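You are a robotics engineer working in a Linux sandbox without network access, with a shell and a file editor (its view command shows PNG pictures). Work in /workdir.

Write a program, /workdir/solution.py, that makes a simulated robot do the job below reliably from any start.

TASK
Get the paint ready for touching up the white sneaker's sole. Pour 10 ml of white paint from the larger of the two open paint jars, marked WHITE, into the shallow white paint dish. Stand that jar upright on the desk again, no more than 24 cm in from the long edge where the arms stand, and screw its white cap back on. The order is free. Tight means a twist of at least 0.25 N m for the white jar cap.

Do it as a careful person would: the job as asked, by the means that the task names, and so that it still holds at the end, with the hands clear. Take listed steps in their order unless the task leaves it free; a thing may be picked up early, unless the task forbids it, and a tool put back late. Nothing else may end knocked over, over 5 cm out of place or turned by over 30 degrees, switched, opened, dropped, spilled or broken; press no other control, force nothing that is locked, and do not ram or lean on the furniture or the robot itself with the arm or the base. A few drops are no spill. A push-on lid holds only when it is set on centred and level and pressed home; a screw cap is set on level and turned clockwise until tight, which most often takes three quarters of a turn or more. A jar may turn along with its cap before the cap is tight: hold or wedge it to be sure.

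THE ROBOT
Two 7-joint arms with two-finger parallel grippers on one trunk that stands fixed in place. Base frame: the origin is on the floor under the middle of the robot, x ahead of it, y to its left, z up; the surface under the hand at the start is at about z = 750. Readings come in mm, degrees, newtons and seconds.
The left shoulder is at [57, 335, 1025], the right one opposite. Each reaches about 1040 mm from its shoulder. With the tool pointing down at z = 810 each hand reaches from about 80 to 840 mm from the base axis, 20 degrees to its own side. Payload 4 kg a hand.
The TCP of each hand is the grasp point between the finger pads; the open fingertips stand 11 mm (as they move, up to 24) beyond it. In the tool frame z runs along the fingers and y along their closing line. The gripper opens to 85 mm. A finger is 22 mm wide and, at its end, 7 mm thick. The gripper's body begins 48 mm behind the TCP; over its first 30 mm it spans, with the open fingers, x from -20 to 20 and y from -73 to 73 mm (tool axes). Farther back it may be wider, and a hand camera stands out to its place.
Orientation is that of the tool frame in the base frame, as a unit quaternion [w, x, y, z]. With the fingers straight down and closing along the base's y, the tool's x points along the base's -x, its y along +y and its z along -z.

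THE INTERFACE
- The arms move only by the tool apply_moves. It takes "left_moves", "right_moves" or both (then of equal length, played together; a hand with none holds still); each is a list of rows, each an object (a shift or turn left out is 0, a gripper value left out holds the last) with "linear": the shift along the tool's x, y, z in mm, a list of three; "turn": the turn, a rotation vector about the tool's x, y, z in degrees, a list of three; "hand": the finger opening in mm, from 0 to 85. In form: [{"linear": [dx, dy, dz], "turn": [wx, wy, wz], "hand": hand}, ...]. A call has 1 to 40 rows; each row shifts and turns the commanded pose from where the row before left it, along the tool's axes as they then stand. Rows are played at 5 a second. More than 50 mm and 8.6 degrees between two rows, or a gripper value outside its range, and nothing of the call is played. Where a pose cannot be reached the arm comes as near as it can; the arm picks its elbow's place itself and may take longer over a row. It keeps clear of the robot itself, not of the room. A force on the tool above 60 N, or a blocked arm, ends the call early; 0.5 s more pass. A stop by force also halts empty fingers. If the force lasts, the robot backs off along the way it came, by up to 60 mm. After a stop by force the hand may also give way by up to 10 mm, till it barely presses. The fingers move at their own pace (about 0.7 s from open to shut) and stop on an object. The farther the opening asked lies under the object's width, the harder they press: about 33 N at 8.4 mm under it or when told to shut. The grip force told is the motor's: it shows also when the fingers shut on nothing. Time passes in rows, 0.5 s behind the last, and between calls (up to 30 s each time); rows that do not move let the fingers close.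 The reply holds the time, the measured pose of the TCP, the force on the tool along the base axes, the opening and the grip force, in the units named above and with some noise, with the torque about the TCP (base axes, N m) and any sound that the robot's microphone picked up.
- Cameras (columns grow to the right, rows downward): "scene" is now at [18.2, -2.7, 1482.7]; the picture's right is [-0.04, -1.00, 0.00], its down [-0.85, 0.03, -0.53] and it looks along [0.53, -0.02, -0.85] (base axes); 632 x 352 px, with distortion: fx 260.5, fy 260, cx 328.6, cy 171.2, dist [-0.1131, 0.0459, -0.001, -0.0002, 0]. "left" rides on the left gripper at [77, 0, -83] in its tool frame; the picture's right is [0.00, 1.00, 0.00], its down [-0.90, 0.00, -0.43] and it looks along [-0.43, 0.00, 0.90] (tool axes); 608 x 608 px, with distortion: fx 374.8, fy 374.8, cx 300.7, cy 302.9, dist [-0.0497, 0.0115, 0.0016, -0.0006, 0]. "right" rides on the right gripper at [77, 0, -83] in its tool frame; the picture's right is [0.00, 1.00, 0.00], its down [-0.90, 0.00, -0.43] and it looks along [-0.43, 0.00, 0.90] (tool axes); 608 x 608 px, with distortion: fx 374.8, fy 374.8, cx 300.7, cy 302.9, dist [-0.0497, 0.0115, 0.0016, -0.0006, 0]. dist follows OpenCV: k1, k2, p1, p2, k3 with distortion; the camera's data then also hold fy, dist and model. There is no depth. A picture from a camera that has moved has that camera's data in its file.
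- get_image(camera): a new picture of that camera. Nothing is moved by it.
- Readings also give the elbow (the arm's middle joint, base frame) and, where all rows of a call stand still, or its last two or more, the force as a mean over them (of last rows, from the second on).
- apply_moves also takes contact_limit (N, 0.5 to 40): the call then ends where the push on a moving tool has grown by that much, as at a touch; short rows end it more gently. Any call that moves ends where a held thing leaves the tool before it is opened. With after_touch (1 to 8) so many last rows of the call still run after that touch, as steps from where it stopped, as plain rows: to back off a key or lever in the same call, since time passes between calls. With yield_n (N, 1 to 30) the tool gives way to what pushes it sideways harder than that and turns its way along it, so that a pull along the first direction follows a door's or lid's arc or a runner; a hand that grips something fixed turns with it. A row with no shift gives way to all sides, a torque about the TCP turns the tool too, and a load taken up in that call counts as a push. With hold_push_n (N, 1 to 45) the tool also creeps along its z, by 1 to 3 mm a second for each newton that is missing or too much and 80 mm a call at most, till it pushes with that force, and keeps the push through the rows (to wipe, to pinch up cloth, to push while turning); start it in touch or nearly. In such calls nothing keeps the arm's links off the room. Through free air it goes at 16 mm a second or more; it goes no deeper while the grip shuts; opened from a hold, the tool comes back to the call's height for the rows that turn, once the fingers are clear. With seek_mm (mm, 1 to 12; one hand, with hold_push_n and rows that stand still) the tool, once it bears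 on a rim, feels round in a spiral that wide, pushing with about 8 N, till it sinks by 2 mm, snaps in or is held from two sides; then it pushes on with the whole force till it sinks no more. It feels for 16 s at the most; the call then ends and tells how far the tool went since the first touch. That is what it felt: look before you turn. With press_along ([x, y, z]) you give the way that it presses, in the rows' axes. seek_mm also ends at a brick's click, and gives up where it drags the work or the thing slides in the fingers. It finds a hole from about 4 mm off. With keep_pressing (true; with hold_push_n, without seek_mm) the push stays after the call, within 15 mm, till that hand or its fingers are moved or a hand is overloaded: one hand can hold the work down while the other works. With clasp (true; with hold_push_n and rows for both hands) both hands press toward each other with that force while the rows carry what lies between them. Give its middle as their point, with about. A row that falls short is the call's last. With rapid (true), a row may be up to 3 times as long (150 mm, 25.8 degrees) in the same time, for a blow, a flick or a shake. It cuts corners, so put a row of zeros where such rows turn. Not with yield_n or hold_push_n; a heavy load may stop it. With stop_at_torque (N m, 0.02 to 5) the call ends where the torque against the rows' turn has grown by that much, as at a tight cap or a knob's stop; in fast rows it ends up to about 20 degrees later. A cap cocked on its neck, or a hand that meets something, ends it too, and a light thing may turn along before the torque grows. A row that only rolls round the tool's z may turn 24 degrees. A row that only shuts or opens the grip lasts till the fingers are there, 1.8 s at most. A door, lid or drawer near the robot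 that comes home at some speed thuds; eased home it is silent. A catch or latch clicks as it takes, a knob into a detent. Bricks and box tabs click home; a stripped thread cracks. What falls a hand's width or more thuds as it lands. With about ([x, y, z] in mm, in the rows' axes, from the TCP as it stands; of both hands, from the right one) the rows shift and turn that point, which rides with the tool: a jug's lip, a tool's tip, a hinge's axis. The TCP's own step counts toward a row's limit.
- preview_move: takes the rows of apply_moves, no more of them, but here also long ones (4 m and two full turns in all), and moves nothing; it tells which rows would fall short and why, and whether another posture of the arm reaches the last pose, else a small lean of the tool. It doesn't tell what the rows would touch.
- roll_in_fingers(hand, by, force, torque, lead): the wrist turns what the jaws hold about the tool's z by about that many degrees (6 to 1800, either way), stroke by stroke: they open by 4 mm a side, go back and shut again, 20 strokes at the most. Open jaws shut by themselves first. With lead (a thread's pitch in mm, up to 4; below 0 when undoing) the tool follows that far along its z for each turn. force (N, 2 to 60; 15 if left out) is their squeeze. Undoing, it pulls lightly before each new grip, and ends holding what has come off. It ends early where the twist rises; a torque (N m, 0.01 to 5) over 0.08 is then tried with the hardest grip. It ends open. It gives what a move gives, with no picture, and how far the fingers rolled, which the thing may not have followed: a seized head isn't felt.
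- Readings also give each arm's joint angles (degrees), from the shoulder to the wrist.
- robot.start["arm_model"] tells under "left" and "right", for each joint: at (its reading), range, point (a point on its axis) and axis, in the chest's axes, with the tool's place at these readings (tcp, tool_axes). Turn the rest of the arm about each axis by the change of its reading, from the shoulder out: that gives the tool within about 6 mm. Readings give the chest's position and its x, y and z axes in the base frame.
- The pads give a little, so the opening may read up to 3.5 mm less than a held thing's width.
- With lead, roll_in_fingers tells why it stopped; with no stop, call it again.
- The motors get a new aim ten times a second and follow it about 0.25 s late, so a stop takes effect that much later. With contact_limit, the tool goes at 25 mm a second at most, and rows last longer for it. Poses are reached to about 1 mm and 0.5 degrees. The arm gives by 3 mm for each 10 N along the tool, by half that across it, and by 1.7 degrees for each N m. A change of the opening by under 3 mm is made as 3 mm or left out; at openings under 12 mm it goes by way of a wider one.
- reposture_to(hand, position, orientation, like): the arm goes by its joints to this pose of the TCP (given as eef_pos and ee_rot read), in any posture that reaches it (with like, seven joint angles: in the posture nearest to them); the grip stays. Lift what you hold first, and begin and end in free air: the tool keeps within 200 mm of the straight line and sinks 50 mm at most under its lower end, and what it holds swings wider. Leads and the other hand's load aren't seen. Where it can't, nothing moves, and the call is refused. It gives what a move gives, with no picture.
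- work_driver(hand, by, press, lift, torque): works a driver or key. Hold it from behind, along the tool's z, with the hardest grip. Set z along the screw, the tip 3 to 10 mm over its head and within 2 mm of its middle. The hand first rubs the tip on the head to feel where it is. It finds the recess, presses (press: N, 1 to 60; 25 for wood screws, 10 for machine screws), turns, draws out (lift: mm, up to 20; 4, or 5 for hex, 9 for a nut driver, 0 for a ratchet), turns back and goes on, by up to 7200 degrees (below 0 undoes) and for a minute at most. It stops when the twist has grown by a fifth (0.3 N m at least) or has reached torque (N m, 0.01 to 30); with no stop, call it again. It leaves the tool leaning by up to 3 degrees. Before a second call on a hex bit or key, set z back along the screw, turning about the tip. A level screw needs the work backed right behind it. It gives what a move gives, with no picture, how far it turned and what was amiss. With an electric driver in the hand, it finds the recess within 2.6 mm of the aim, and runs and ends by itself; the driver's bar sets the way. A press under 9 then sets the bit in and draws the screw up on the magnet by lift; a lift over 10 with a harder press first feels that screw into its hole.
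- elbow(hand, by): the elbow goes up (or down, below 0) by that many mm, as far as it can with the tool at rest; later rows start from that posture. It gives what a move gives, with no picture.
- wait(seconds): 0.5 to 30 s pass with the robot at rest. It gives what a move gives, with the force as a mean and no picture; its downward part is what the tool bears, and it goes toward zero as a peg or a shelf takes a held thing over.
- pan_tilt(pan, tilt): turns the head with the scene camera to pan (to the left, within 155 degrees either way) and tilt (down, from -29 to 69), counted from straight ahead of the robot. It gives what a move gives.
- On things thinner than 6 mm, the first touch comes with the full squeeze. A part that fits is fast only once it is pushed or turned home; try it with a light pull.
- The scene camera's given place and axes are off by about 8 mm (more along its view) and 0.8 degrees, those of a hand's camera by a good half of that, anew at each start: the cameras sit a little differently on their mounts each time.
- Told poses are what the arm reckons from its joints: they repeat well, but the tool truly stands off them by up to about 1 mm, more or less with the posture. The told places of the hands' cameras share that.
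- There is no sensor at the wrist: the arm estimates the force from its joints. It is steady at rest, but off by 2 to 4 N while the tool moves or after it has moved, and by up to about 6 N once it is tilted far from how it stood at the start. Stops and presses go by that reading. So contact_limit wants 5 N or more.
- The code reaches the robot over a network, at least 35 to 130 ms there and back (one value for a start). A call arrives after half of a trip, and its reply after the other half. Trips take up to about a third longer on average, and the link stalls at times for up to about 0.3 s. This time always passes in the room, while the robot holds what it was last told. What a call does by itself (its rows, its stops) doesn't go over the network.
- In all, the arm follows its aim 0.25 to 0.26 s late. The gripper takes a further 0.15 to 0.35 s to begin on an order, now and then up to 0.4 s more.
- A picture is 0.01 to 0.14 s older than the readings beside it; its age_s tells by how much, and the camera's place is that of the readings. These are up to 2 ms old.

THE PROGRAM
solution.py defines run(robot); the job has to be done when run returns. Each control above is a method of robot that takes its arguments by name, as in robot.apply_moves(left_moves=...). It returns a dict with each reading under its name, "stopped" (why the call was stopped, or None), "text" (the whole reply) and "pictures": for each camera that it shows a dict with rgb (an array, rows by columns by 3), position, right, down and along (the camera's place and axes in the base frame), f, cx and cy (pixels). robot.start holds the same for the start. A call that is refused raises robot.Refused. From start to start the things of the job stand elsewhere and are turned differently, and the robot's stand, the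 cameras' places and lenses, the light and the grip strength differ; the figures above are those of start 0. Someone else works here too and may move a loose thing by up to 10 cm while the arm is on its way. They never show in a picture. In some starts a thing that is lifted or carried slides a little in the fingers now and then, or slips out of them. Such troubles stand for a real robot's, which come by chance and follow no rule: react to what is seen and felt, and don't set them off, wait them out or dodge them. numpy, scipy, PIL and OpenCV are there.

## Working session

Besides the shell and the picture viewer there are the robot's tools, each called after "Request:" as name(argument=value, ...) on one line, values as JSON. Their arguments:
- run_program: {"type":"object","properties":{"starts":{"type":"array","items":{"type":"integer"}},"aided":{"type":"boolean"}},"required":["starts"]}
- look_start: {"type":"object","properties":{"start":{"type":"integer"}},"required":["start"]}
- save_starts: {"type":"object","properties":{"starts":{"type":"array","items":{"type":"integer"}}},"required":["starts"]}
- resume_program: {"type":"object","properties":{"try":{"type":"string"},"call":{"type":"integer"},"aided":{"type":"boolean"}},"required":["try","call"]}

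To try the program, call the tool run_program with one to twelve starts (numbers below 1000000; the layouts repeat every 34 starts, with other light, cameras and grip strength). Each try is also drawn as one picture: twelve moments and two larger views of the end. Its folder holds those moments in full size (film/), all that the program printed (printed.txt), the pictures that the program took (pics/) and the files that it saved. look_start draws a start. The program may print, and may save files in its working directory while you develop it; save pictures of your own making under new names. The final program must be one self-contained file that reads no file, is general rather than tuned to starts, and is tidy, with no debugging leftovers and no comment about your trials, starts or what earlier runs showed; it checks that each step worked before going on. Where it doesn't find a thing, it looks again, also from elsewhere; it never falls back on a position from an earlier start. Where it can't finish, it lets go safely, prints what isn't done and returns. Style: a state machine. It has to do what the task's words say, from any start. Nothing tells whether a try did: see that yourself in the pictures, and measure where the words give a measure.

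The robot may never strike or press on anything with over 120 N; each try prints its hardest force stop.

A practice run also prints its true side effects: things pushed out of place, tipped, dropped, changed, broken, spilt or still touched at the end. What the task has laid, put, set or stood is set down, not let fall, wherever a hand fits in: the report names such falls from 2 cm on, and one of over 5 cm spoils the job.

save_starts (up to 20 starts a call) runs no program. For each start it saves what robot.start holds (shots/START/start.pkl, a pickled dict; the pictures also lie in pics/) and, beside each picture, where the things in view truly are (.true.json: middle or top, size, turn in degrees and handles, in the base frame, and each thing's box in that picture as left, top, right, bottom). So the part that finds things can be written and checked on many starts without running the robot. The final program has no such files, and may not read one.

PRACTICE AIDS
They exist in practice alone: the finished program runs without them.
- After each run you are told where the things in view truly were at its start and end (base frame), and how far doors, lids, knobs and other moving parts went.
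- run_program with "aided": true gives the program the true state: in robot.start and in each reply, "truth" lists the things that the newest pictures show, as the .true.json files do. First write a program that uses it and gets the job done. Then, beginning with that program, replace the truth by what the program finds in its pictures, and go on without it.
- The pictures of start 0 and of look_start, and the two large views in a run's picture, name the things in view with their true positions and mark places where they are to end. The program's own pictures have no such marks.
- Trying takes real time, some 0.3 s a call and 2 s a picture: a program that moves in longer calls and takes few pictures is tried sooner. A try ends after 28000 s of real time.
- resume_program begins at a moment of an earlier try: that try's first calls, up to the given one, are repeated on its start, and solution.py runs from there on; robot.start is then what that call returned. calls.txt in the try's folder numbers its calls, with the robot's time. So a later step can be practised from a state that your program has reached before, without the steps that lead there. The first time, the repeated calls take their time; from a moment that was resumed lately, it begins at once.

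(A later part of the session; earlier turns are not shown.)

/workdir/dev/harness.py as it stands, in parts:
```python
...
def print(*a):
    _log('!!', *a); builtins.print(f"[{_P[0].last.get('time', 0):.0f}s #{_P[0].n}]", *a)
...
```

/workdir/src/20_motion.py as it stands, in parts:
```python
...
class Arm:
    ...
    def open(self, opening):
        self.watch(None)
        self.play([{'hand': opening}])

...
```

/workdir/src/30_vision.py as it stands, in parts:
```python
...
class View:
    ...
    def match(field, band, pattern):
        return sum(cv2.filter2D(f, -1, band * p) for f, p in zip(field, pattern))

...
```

```bash
cd /workdir; python3 - <<'E'
import glob,re
for f in sorted(glob.glob('runs/02[15]_*/log.txt')):
    out=[];held=None;state='';tot=0
    for l in open(f):
        if l.startswith('==') and 'recover' not in l: state=l.split()[1]
        m=re.match(r'#\d+ \S+ r n(\d+) (\[.*?\]) (\S+) (\S+) w (\S+) (\S+)',l)
        if m and state.startswith('dish'):
            h,w,g=float(m[3]),float(m[5]),float(m[6])
            if held is None and g>8 and 65<w<75: held=h
            elif held is not None and g<8:
                d=(h-held+180)%360-180; tot+=d; out.append(f'{held:.0f}>{h:.0f}@{float(m[4]):.0f}'); held=None
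    print(f[5:17],round((tot+180)%360-180),out)
E
sed -n 1,200p dev/mock.py | grep -n "dish\|slip" | head -30
```

```text
021_start205 0 ['30>30@100', '30>30@100']
021_start206 0 ['135>-105@110', '-105>135@110']
021_start210 0 ['30>30@100', '0>-0@90', '30>30@100']
021_start215 2 ['-75>-75@90', '-75>-75@90', '-150>-150@90', '-75>-75@90', '-75>-75@90']
021_start217 0 ['30>30@100', '30>30@100']
021_start218 0 ['150>75@80', '-135>-135@90', '75>75@80', '75>150@80']
021_start219 0 ['135>-150@110', '-150>135@110']
021_start220 -1 ['165>105@80', '105>165@80', '-180>180@80']
025_start237 0 ['165>75@80', '0>-0@90', '-0>0@90', '75>165@80', '165>165@80']
025_start247 1 ['-30>-135@110', '-0>-0@90', '-135>-30@110']
11:        s.th={'jar':np.array([*T['jar'][:2],792.]),'dish':np.array([*T['dish'][:2],779.]),'cap':np.array([*T['cap'][:2],762.])}; s.home=s.th['dish'].copy()
14:        s.held=None; s.poured=0; s.turn=0; s.warn=set(); s.dishturn=0; s.span=[999,0]; s.j7=[0,0]
30:        H={'jar':42,'dish':29,'cap':12}[n]; z=s.level(s.th[n])+H
44:                    if s.held=='dish': s.dishturn+=d
51:                        R={'jar':21,'dish':36,'cap':22}
52:                        if n!=s.held and apart(p,s.th[s.held])<R[n]+R[s.held]+5 and s.th[s.held][2]-{'jar':42,'dish':29,'cap':12}[s.held]<p[2] and {n,s.held}!={'cap','jar'} and s.level(p)==750: s.warn.add(f'hit {n}')
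64:                            s.w[k]={'jar':41,'dish':71,'cap':43.5}[n]
79:    print(n,f'sim {m.t:.0f}s pics {m.pics} cpu {time.time()-t0:.1f} poured {m.poured:.1f} jar',np.round(m.th['jar'][:2]-[m.edge,0]),'dish off',round(apart(m.th['dish'],m.home)),round(nearest_turn(m.dishturn,0)),'cap',round(m.turn),'span',np.round(m.span),'j7',np.round(m.j7),m.warn or '',len(out)-1,out[-1][:12] if quiet else out)
```

```bash
cd /workdir && wc -l src/*.py && cat src/10_head.py src/20_motion.py
```

```text
   59 src/10_head.py
  325 src/20_motion.py
  179 src/30_vision.py
   93 src/35_display.py
  536 src/40_job.py
 1192 total
"""Pour 10 ml of white paint into the dish, stand the jar on the desk and cap it.

The dish is put on the kitchen scale, the paint is measured by the weight on the
scale's display, and the dish goes back to its place. The right hand does the
looking, carrying, pouring and screwing; the left hand holds the jar while the
cap is turned.

Lengths are in mm, angles in degrees, places in the robot's base frame.
"""
import collections
import enum
import functools
import itertools
from typing import NamedTuple

import cv2
import numpy as np
from scipy import ndimage, optimize, sparse
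from scipy.sparse.csgraph import dijkstra
from scipy.spatial.transform import Rotation

UP = np.array([0.0, 0.0, 1.0])
DESK = 750.0            # height of the desk top
STRIP = 240.0           # depth of the bare strip along the desk's near edge
CLUTTER = 180.0         # how tall the things behind the strip may be
TRAVEL = DESK + 200.0   # an empty hand crosses the desk at this height
SCALE = DESK + 18.0     # height of the scale's platform
LIFT = 18.0             # things are carried this far above what they stand on
SPAN = 705.0            # the wrist stays this near to the shoulder
DOSE = 12.5             # grams in 10 ml of acrylic paint


class Kind(NamedTuple):
    """A round white thing, and how it is seen and held."""
    name: str
    radius: float
    height: float
    edges: tuple    # (radius, weight) of the brightness steps seen on its top
    ridge: float    # how much a thin bright rim between these steps counts
    score: float    # least match with edges and rim, when seen from afar
    opening: float  # finger opening on the way to it
    tips: float     # height of the shut fingertips over its foot
    pitches: tuple  # tool pitches at which it may be held, the best first

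    @property
    def rim(self):
        """Radius of the rim's middle."""
        return np.mean([radius for radius, _ in self.edges])


JAR = Kind('jar', 21.0, 42.0, ((18.0, 0.7), (20.0, -0.3)), 0.7, 0.5, 64.0, 6.0, (105,))
DISH = Kind('dish', 36.0, 29.0, ((33.6, 0.5), (35.8, -0.5)), 0.4, 0.55, 85.0, 7.0,
            (90, 80, 100, 70, 110))
CAP = Kind('cap', 22.0, 12.0, ((21.4, -1.0),), 0.0, 0.65, 64.0, 6.5, (90,))
LID = CAP._replace(name='cap on the jar', height=46.0, tips=40.5)


class Trouble(Exception):
    """A step did not work."""


# ---------------------------------------------------------------- moving

def toward(heading):
    """Level unit vector(s) of a heading, counted from the base's x."""
    angle = np.radians(heading)
    return np.stack([np.cos(angle), np.sin(angle), 0.0 * angle], -1)


def tool_axes(heading, pitch):
    """Tool frame(s), as columns, with the fingers `pitch` below `heading`."""
    ahead, angle = toward(heading), np.radians(pitch)
    along = ahead * np.cos(angle) - UP * np.sin(angle)
    front = ahead * np.sin(angle) + UP * np.cos(angle)
    return np.stack([front, np.cross(along, front), along], -1)


def nearest_turn(angle, near):
    """`angle`, give or take full turns, as near as can be to `near`."""
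    return near + (angle - near + 180.0) % 360.0 - 180.0


def apart(a, b):
    """Level distance between points."""
    return np.linalg.norm((np.asarray(a) - b)[..., :2], axis=-1)


def tip_reach(opening):
    """How far the fingertips stand beyond the TCP."""
    return np.interp(opening, (0, 41, 52, 62, 70, 85), (24.5, 22.4, 20.7, 18.5, 16.3, 11))


class Pose(NamedTuple):
    """A tool pose whose closing line is level. Headings are not wrapped."""
    at: np.ndarray
    heading: float
    pitch: float

    @property
    def axes(self):
        return tool_axes(self.heading, self.pitch)

    def shifted(self, by):
        return self._replace(at=self.at + by)

    def at_height(self, z):
        return self.shifted((z - self.at[2]) * UP)

    def bringing(self, point, place):
        """This orientation, with the tool-frame `point` at `place`."""
        return self._replace(at=place - self.axes @ point)


class Rig:
    """The robot and its newest readings."""

    def __init__(self, robot):
        self.robot = robot
        self.readings = robot.start

    def call(self, control, **arguments):
        try:
            self.readings = getattr(self.robot, control)(**arguments)
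        except self.robot.Refused as refusal:
            raise Trouble(f'{control} was refused: {refusal}') from refusal
        return self.readings['stopped']

    def picture(self, camera):
        return self.robot.get_image(camera=camera)['pictures'][camera]


class Arm:
    """One arm, moved through poses."""

    def __init__(self, rig, side):
        self.rig, self.side = rig, side
        model = rig.robot.start['arm_model'][side]
        joints = np.array(model['point'])[[1, 3, 5]]
        self.shoulder = joints[0] + rig.readings['chest position']
        links = np.diff(np.vstack([joints, model['tcp']]), axis=0)
        self.upper, self.fore, self.hand = np.linalg.norm(links, axis=1)
        self.watched = self.width = None

    def read(self, name):
        return np.array(self.rig.readings[f'{self.side}_{name}'], float)

    @property
    def opening(self):
        return float(self.read('gripper_width'))

    @property
    def axes(self):
        return Rotation.from_quat(np.roll(self.read('ee_rot'), -1)).as_matrix()

    @property
    def pose(self):
        _, closing, along = self.axes.T
        at = self.read('eef_pos')
        roll = self.read('joint angles')[6] * (1.0 if self.side == 'right' else -1.0)
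        heading = self.unwound(np.degrees(np.arctan2(closing[0], -closing[1])), at, roll)
        return Pose(at, heading, np.degrees(np.arctan2(-along[2], along @ toward(heading))))

    def unwound(self, heading, at, roll=10.0):
        """`heading`, counted as the wrist reaches it from `roll` without passing its stop."""
        out = at - self.shoulder
        return nearest_turn(heading, np.degrees(np.arctan2(out[1], out[0])) + roll)

    def play(self, rows, **options):
        """Play rows. The fingers stay put on a held thing unless it moves between them."""
        stopped = self.rig.call('apply_moves', **{f'{self.side}_moves': rows}, **options)
        if self.watched and abs(self.opening - self.width) > 0.45:
            raise Trouble(f'the {self.watched.name} slipped in the fingers')
        return stopped

    def rows(self, poses, step, turn, opening):
        """Rows that lead from the measured pose through `poses`, at an even pace."""
        way = np.array([[*pose.at, pose.heading, pose.pitch] for pose in (self.pose, *poses)])
        legs = np.diff(way, axis=0)
        lengths = np.maximum(np.linalg.norm(legs[:, :3], axis=1) / step,
                             np.linalg.norm(legs[:, 3:], axis=1) / turn)
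        marks = np.r_[0.0, np.cumsum(lengths + 1e-6)]
        at, axes, rows = way[0, :3], self.axes, []
        for mark in np.linspace(0.0, marks[-1], int(np.ceil(marks[-1])) + 1)[1:]:
            *place, heading, pitch = (np.interp(mark, marks, column) for column in way.T)
            aim = tool_axes(heading, pitch)
            row = {'linear': (axes.T @ (place - at)).tolist(),
                   'turn': Rotation.from_matrix(axes.T @ aim).as_rotvec(degrees=True).tolist()}
            if opening is not None:
                row['hand'] = opening
            rows.append(row)
            at, axes = np.array(place), aim
        return rows

    def push(self, *poses, step=45.0, turn=8.0, opening=None, still=0, **options):
        """Move through `poses`; tell why the robot stopped early, if it did."""
        rows = self.rows(poses, step, turn, opening) + [{}] * still
        for part in np.array_split(rows, -(-len(rows) // 36)):
            stopped = self.play(list(part), **options)
            if stopped:
                return stopped
        return None

    def move(self, *poses, **pace):
        """Move through `poses` in free air, and check the arrival."""
        stopped = self.push(*poses, **pace)
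        goal, now = poses[-1], self.pose
        miss = np.linalg.norm(goal.at - now.at)
        twist = Rotation.from_matrix(goal.axes.T @ self.axes).magnitude()
        if stopped or miss > 12.0 or np.degrees(twist) > 4.0:
            raise Trouble(f'the {self.side} hand did not arrive ({stopped or "out of reach"})')

    def settle(self, goal, within=0.6):
        """Take out what is left of the error at `goal`."""
        for _ in range(2):
            twist = np.degrees(Rotation.from_matrix(goal.axes.T @ self.axes).magnitude())
            if np.linalg.norm(goal.at - self.pose.at) <= within and twist <= 0.5:
                return
            self.move(goal)

    def within_reach(self, pose):
        """`pose`, drawn toward the shoulder if the arm would have to stretch for it."""
        wrist = pose.at - self.hand * pose.axes[:, 2] - self.shoulder
        most = np.sqrt(SPAN ** 2 - wrist[2] ** 2)
        return pose.shifted(wrist * (1.0, 1.0, 0.0) * min(0.0, most / apart(wrist, 0.0) - 1.0))

    def above(self, pose):
        """The pose over `pose` from which an empty hand can cross the desk."""
        high = pose.at_height(max(TRAVEL, pose.at[2]))
        return self.within_reach(high._replace(pitch=min(pose.pitch, 90.0)))

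    def travel(self, goal, **pace):
        """Go to `goal` over the top of everything on the desk."""
        here = self.pose
        goal = goal._replace(heading=self.unwound(goal.heading, goal.at))
        if apart(here.at, goal.at) < 25.0 and abs(here.heading - goal.heading) < 10.0:
            self.move(goal, **pace)
        else:
            self.move(self.above(here), self.above(goal), goal, **pace)

    def reposture(self, goal, like):
        turn = Rotation.from_matrix(goal.axes).as_quat()
        self.rig.call('reposture_to', hand=self.side, position=goal.at.tolist(),
                      orientation=np.roll(turn, 1).tolist(), like=list(like))

    def pause(self, rows):
        self.play([{}] * rows)

    def grasp(self, kind):
        """Shut the fingers on `kind`, and check that they have it."""
        self.play([{'hand': 0.0}])
        if not self.has(kind):
            raise Trouble(f'the {self.side} fingers did not shut on the {kind.name}')

    def watch(self, kind):
        """From now on, check after each move that `kind` sits in the fingers as it does."""
        self.watched, self.width = kind, self.opening

    def open(self, opening):
        self.watch(None)
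        self.play([{'hand': opening}])

    def has(self, kind):
        """Whether the fingers squeeze something as wide as `kind`."""
        return -5.0 < self.opening - 2 * kind.radius < 3.0 and self.read('grasp_force') > 8.0


# ---------------------------------------------------------------- planning

class Planner:
    """Chooses grips and low carrying routes that suit the arm and touch nothing."""

    def __init__(self, arm, edge):
        self.arm, self.edge = arm, edge
        self.lane = np.inf      # y of the free lane that leads to the scale

    @staticmethod
    def hand_spheres(opening):
        """Spheres (x, y, z, radius) in the tool frame that enclose the hand."""
        half = opening / 2
        side = [(half + 3, tip_reach(opening) - 9, 12), (half + 8, -8, 14),
                (half + 20, -32, 16), (57, -66, 17)]
        fingers = [(0, sign * y, z, radius) for y, z, radius in side for sign in (-1, 1)]
        body = [(0, 0, -100, 42), (-54, 0, -105, 24), (-10, 0, -145, 55), (0, 0, -200, 48),
                (85, 0, -100, 24)]
        return np.array(fingers + body, float)

    def strain(self, at, axes):
        """How near the arm is to its stops and to a stretched wrist."""
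        arm = self.arm
        reach = at - arm.hand * axes[..., 2] - arm.shoulder
        span = np.linalg.norm(reach, axis=-1, keepdims=True)
        out = reach / span
        aside = np.cross(out, UP)
        aside /= np.linalg.norm(aside, axis=-1, keepdims=True)
        along = (arm.upper ** 2 - arm.fore ** 2 + span ** 2) / (2 * span)
        bow = np.sqrt(np.maximum(arm.upper ** 2 - along ** 2, 0.0))
        elbow = along * out + bow * (0.99 * np.cross(aside, out) + 0.14 * aside)
        x, y, z = np.einsum('...ij,...i->j...', axes, reach - elbow)
        roll = np.degrees(np.abs(np.arctan2(y, x)))
        bend = np.degrees(np.arctan2(np.hypot(x, y), z))
        return (np.maximum(0.0, 285.0 - span[..., 0]) ** 2 / 40.0
                + np.maximum(0.0, span[..., 0] + 20.0 - SPAN) ** 2 / 20.0
                + np.maximum(0.0, roll - 135.0) ** 2 / 15.0
                + np.maximum(25.0 - bend, np.maximum(0.0, bend - 100.0)) ** 2 / 10.0)

    def cost(self, at, heading, pitch, spheres, things):
        """Cost of tool pose(s); `things` are (kind, top centre) to keep off."""
        axes = tool_axes(heading, pitch)
        centres = at[..., None, :] + np.einsum('...ij,kj->...ki', axes, spheres[:, :3])
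        radii = spheres[:, 3]
        height = centres[..., 2] - radii - DESK
        # Tall things behind the strip may lean out over it.
        over = centres[..., 0] + radii - (self.edge + STRIP + 8.0 - 0.25 * height)
        free = (height > CLUTTER) | (np.abs(centres[..., 1] - self.lane) + radii < 140.0)
        cost = np.where(free, 0.0, np.maximum(over, 0.0)).max(-1)
        for kind, top in things:
            gap = np.hypot(np.maximum(apart(centres, top) - kind.radius, 0.0),
                           np.maximum(centres[..., 2] - top[2], 0.0)) - radii
            cost = cost + np.maximum(0.0, 22.0 - gap.min(-1)) ** 2 / 4.0
        return cost + self.strain(at, axes)

    def grips(self, kind, top, things, pitch):
        """(cost, pose) of each way round to hold `kind` at `top`."""
        spheres = self.hand_spheres(kind.opening)
        poses = [grip_pose(kind, top, self.arm.unwound(heading, top), pitch)
                 for heading in range(0, 360, 15)]
        return [(self.cost(*pose, spheres, things), pose) for pose in poses]

    def grip_for(self, kind, top, things, heading):
        """The best pose for holding `kind` at `top`, turned little from `heading`."""
        return min(self.grips(kind, top, things, kind.pitches[0]),
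                   key=lambda grip: grip[0] + 0.03 * abs(grip[1].heading - heading))[1]

    def transfer(self, kind, top, place, things, turn=None):
        """The best poses for taking `kind` at `top` and leaving it at `place`, after `turn`."""
        choices = []
        for rank, pitch in enumerate(kind.pitches):
            ends = (self.grips(kind, end, things, pitch) for end in (top, place))
            for (taking, take), (leaving, leave) in itertools.product(*ends):
                turned = leave.heading - take.heading
                cost = taking + leaving + 3.0 * rank + 0.03 * abs(turned)
                if turn is not None:
                    cost += min(abs(nearest_turn(turned - turn, 0.0)), 25.0) ** 2 / 40.0
                choices.append((cost, take, leave))
        return min(choices, key=lambda choice: choice[0])[1:]

    def route(self, start, goal, kind, things):
        """Poses that carry `kind` level along the strip, at the height of `start`."""
        ends = np.array([[*pose.at[:2], pose.heading] for pose in (start, goal)])
        spacing = np.array([20.0, 25.0, 15.0])
        low = [self.edge + 30.0, ends[:, 1].min() - 100.0, -195.0]
        high = [self.edge + STRIP + 11.0, ends[:, 1].max() + 150.0, 255.0]
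        grid = np.stack(np.meshgrid(*map(np.arange, low, high, spacing), indexing='ij'), -1)
        load = [(0.0, 0.0, tip_reach(2 * kind.radius) - kind.radius / 2, kind.radius + 4)]
        spheres = np.vstack([self.hand_spheres(2 * kind.radius), load])
        nodes = grid.reshape(-1, 3)
        at = np.c_[nodes[:, :2], np.full(len(nodes), start.at[2])]
        cost = self.cost(at, nodes[:, 2], start.pitch, spheres, things)
        index = np.arange(len(nodes)).reshape(grid.shape[:3])
        links = []
        for step in itertools.product((-1, 0, 1), repeat=3):
            if step > (0, 0, 0):
                a, b = (index[tuple(slice(max(0, way * s), n + min(0, way * s))
                                    for s, n in zip(step, index.shape))].ravel()
                        for way in (-1, 1))
                length = np.linalg.norm(step * spacing * (1.0, 1.0, 2.0))
                links.append((length * (1.0 + (cost[a] + cost[b]) / 8.0), a, b))
        weights, a, b = map(np.concatenate, zip(*links))
        first, last = (np.linalg.norm((nodes - end) / spacing, axis=1).argmin() for end in ends)
        graph = sparse.coo_matrix((weights, (a, b)), shape=(len(nodes),) * 2)
        _, before = dijkstra(graph, directed=False, indices=last, return_predecessors=True)
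        path = [first]
        while path[-1] != last:
            path.append(before[path[-1]])
        way = np.vstack([ends[:1], nodes[path[1:-1]], ends[1:]])
        way[1:-1] = (way[:-2] + 2 * way[1:-1] + way[2:]) / 4
        return [Pose(np.array([x, y, start.at[2]]), heading, start.pitch)
                for x, y, heading in way]


def grip_pose(kind, top, heading, pitch):
    """The pose in which the fingers shut on `kind`, whose top centre is at `top`."""
    height = kind.tips + tip_reach(2 * kind.radius) * np.sin(np.radians(pitch))
    return Pose(top + (height - kind.height) * UP, heading, pitch)
```

```bash
cd /workdir && cat src/30_vision.py src/35_display.py
```

```text
# ---------------------------------------------------------------- seeing

def sheet(centre, half, step, heading=0.0):
    """Level grid of points around `centre`, whose rows follow each other along `heading`."""
    a, b = (np.arange(-round(h / step), round(h / step) + 1) * step for h in half)
    return centre + a[:, None, None] * toward(heading) + b[None, :, None] * toward(heading + 90.0)


class View:
    """A picture. `mount` corrects the camera's told place (3 shifts, 3 turns)."""

    def __init__(self, picture, mount):
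        self.picture = picture
        told = np.array([picture[axis] for axis in ('right', 'down', 'along')], float)
        self.position = picture['position'] + mount[:3] @ told
        self.axes = Rotation.from_rotvec(mount[3:], degrees=True).as_matrix() @ told

    def rgb(self):
        return np.asarray(self.picture['rgb'], np.float32)

    def shade(self):
        """Logarithm of the brightness, whose steps hardly depend on the light."""
        return cv2.GaussianBlur(np.log(self.rgb.mean(2) + 10.0), (0, 0), 0.6)

    def local(self, points):
        return (points - self.position) @ self.axes.T

    def sample(self, image, points):
        """What `image` shows at a grid of points; NaN outside the picture."""
        lens, local = self.picture, self.local(points)
        x, y = (np.clip(local[..., i] / np.maximum(local[..., 2], 1.0), -1.5, 1.5) for i in (0, 1))
        k1, k2, p1, p2, k3 = lens['dist']
        r2 = x * x + y * y
        gain = 1.0 + r2 * (k1 + r2 * (k2 + r2 * k3))
        u = lens['f'] * (x * gain + 2 * p1 * x * y + p2 * (r2 + 2 * x * x)) + lens['cx']
        v = lens['fy'] * (y * gain + 2 * p2 * x * y + p1 * (r2 + 2 * y * y)) + lens['cy']
        return cv2.remap(image, u.astype(np.float32), v.astype(np.float32), cv2.INTER_LINEAR,
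                         borderValue=(np.nan,) * 3)

    def cast(self, points, height):
        """Where the lines of sight through `points` pass `height`."""
        rays = points - self.position
        return self.position + rays * (height - self.position[2]) / rays[..., 2:]


def softened(field, floor):
    """Vectors along the first axis, cut to about unit length unless fainter than `floor`."""
    field = np.nan_to_num(field)
    return field / np.sqrt((field ** 2).sum(0) + floor ** 2)


def doubled(field):
    """Plane vectors with their angles doubled, so that opposite ones become alike."""
    x, y = field
    return x * x - y * y, 2 * x * y


def rim_scores(view, kind, centre, half, close):
    """How well each point within `half` of `centre` does as the top centre of `kind`.

    From `close` by, the hand may shade a rim darker than the desk, so its outline counts too.
    """
    margin = int(kind.radius) + 6
    points = sheet(centre, np.add(half, margin), 1.0)
    offsets = np.mgrid[-margin:margin + 1, -margin:margin + 1]
    distance = np.hypot(*offsets) + 1e-6
    outward = offsets / distance

    def ring(radius, width=0.6):
        band = np.exp(-0.5 * ((distance - radius) / width) ** 2)
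        return band / band.sum()

    def match(field, band, pattern):
        return sum(cv2.filter2D(f, -1, band * p) for f, p in zip(field, pattern))

    shade = cv2.GaussianBlur(view.shade, (0, 0), 0.4 * view.picture['f'] / view.local(centre)[2])
    shade = cv2.GaussianBlur(view.sample(shade, points), (3, 3), 0.5)
    slope = softened(np.gradient(shade), 0.012)
    scores = match(slope, sum(weight * ring(radius) for radius, weight in kind.edges), outward)
    if kind.ridge:
        xx, xy, yy = (cv2.Sobel(shade, -1, n, 2 - n) / 4 for n in range(3))
        xx, xy, yy = softened([xx, np.sqrt(2) * xy, yy], 0.02)
        crest = match((yy - xx, -np.sqrt(2) * xy), ring(kind.rim), doubled(outward))
        scores += kind.ridge * (crest - scores)
    else:       # a closed top is plain inside its edge, and does not fade out as glare does
        inside = distance < kind.radius - 4.0
        scores -= 0.8 * cv2.filter2D((slope ** 2).sum(0), -1, inside / inside.sum())
        scores -= np.maximum(0.0, -0.3 - match(slope, ring(kind.radius + 4.0), outward))
    if close:
        scores = 0.4 * scores + 0.6 * match(doubled(slope), ring(kind.rim, 0.9), doubled(outward))
    return scores[margin:-margin, margin:-margin], points[margin:-margin, margin:-margin]


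def is_white(view, kind, top):
    """Whether the thing at `top` has a bright rim and the colour of the desk around it."""
    circle = toward(np.arange(0.0, 360.0, 10.0))[None]
    inner, rim, around = (np.log(np.nanmedian(view.sample(view.rgb, points), (0, 1)) + 10.0)
                          for points in (sheet(top, (0.7 * kind.radius,) * 2, 2.0),
                                         top + (kind.radius - 2.0) * circle,
                                         sheet(top, (90, 90), 9.0)))
    return np.ptp(inner - around) < 0.2 and np.mean(rim - around) > -0.7


def spots(view, kind, centre, half, level, close=False):
    """(score, top centre) of each `kind` that stands on `level` within `half` of `centre`."""
    centre = np.array([*centre[:2], level + kind.height])
    scores, points = rim_scores(view, kind, centre, half, close)
    found = []
    while scores.max() >= (0.33 if close else kind.score):
        best = np.unravel_index(scores.argmax(), scores.shape)
        if is_white(view, kind, points[best]):
            found.append((scores[best], points[best]))
        scores[apart(points, points[best]) < kind.radius] = -1.0
    return found


def spot_near(view, kind, top, rises=(0.0,)):
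    """Top centre of the `kind` that a close look shows near `top`, or None."""
    found = [each for rise in rises
             for each in spots(view, kind, top, (30, 30), top[2] - kind.height + rise, close=True)]
    return max(found, key=lambda each: each[0], default=(0.0, None))[1]


def fit_rim(view, kind, top, shifts=np.eye(3)[:2]):
    """Refine the top centre of `kind` along the directions `shifts`."""
    spokes = toward(np.arange(0.0, 360.0, 4.0))

    def misses(change):
        centre = top + change @ shifts
        miss = apart(view.cast(rim, centre[2]), centre) - kind.rim
        return np.r_[weights * miss, 0.01 * change]

    for reach in (2.5, 1.5, 1.0):
        tries = np.linspace(-reach, reach, 41)
        response = 0.0
        for edge, weight in kind.edges:
            radii = (edge + tries)[:, None, None]
            inner, outer = (view.sample(view.shade, top + (radii + side) * spokes)
                            for side in (-0.5, 0.5))
            step = np.nan_to_num(outer - inner)
            response = response + weight * np.sign(step) * np.log1p(np.abs(step) / 0.03)
        rim = top + (kind.rim + tries[response.argmax(0)])[:, None] * spokes
        weights = np.clip(response.max(0) / 0.5, 0.0, 1.0)
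        fit = optimize.least_squares(misses, np.zeros(len(shifts)), loss='cauchy', f_scale=0.3)
        top = top + fit.x @ shifts
    return top


def calibrate(sightings, height):
    """Camera mount and worst miss, from (view, seen top) pairs of one thing's top at `height`."""
    def misses(unknown):
        top = np.array([*unknown[6:], height])
        rows = []
        for view, seen in sightings:
            seen = view.local(seen)
            ray = seen / np.linalg.norm(seen)
            miss = View(view.picture, unknown[:6]).local(top) - seen
            rows.append(miss - ray * (miss @ ray) * (1.0 - min(1.0, (120.0 / seen[2]) ** 2)))
        return np.r_[np.ravel(rows), unknown[:6] / (8.0, 8.0, 10.0, 1.0, 1.0, 1.0)]

    fit = optimize.least_squares(misses, np.r_[np.zeros(6), sightings[-1][1][:2]])
    return fit.x[:6], np.abs(fit.fun[:-6]).max()


def find_edge(views):
    """Where, along x, the bright desk begins."""
    rows = []
    for view in views:
        points = sheet(np.array([250.0, view.position[1], DESK]), (110, 220), 1.0)
        shade = view.sample(view.shade, points)
        rows.append(np.nan_to_num(np.minimum(shade[4:] - shade[:-4], 0.5)).mean(1))
    steps = np.mean(rows, 0)
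    if steps.max() < 0.15:
        raise Trouble('the edge of the desk was not found')
    return np.average(points[2:-2, 0, 0], weights=steps > 0.8 * steps.max())


# ---------------------------------------------------------------- reading the scale

# The display's type, one mark to the millimetre: the ten digits and "g".
TYPE = """
...#####.... ....####.... ...#####.... ...#####.... ......####..
..#######... ...#####.... ..########.. ..########.. .....#####..
..###..###.. .#######.... .####..###.. .####..###.. .....#####..
.###....###. .##..###.... .###....###. .###...####. ....######..
.###....###. .....###.... ........###. ........###. ...###.###..
.###....###. .....###.... .......####. .......###.. ...##..###..
.###....###. .....###.... .......###.. ....#####... ..###..###..
.###....###. .....###.... .....####... ....#####... .###...###..
.###....###. .....###.... ....####.... ....######.. .##....###..
.###....###. .....###.... ...####..... .......####. ###....###..
.###....###. .....###.... ..####...... ........###. ############
.###....###. .....###.... .####....... ###.....###. ############
..###..###.. .....###.... .####....... .###...####. .......###..
..########.. .##########. .##########. .#########.. .......###..
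...######... .##########. .##########. ..#######... .......###..

.#########.. ....#####... .##########. ...######... ...#####.... ............
.#########.. ..########.. .##########. ..########.. ..#######... ............
.###........ ..###..###.. .####.#####. .###...####. .####.####.. ............
.###........ .###....#... .......###.. .###....###. .###...####. ....##......
.###........ .###........ .......###.. .###....###. .###....###. ..##########
.###.###.... .###........ ......###... .###...###.. .###....###. ..####.#####
.#########.. .#########.. ......##.... ..#######... .###....###. .###....####
.##########. .#########.. .....###.... ..#######... .####..####. .###.....###
..#.....###. .###...####. ....###..... .####..###.. ..#########. .###.....###
........###. .###....###. ....###..... .###....###. ...####.###. .###.....###
........###. .###....###. ....###..... ###.....###. ........###. .###.....###
.##.....###. .###....###. ...###...... ####....###. ........##.. .###....####
.###...####. .####..####. ...###...... .###....###. .###...###.. .####...####
.#########.. ..########.. ...###...... .#########.. .########... ..##########
...######... ...######... ...###...... ..#######... ..######.... ...####..###
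............ ............ ............ ............ ............ .........###
............ ............ ............ ............ ............ ...#....###.
............ ............ ............ ............ ............ ..###..####.
............ ............ ............ ............ ............ ..########..
............ ............ ............ ............ ............ .....###....
"""


def glyphs():
    """The pictures of TYPE, dark on light, at two pixels to the millimetre."""
    pictures = []
    for block in TYPE.strip().split('\n\n'):
        for lines in zip(*map(str.split, block.splitlines())):
            light = np.ones((21, 12), np.float32)
            light[1:1 + len(lines)] = [[mark == '.' for mark in line] for line in lines]
            pictures.append(cv2.GaussianBlur(light.repeat(2, 0).repeat(2, 1), (0, 0), 1.0))
    return pictures


GLYPHS = glyphs()


class Display(NamedTuple):
    """The scale's display: its middle, the heading of its type's top, and what it shows."""
    at: np.ndarray
    heading: float
    grams: int

    @property
    def axes(self):
        """The directions behind the display and to its left."""
        return toward(self.heading + np.array([0.0, 90.0]))


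def read_display(view, near, half, headings):
    """The Display within `half` of `near`, or None if none can be read."""
    grey, best, display = view.rgb.mean(2), 1.4, None
    for heading in headings:
        points = sheet(near, np.add(half, (11, 21)), 0.5, heading + 180.0)
        patch = cv2.GaussianBlur(np.nan_to_num(view.sample(grey, points)), (0, 0), 0.7)
        *digits, unit = (cv2.matchTemplate(patch, glyph, cv2.TM_CCOEFF_NORMED) for glyph in GLYPHS)
        digits = ndimage.maximum_filter(digits, (1, 3, 3))
        total = unit[:, 60:] + digits.max(0)[:, 24:-36]
        row, column = np.unravel_index(total.argmax(), total.shape)
        if total[row, column] <= best:
            continue
        tens, ones = digits[:, row, column], digits[:, row, column + 24]
        contrast = [patch[row + 4:row + 32, c + 2:c + 22].std() for c in (column, column + 24)]
        if contrast[0] < 0.3 * contrast[1]:
            middle, grams = column + 54, ones.argmax()
        elif min(tens.max(), ones.max()) > 0.7:
            middle, grams = column + 42, 10 * tens.argmax() + ones.argmax()
        else:
            continue
        best, display = total[row, column], Display(points[row + 21, middle], heading, grams)
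    return display
```

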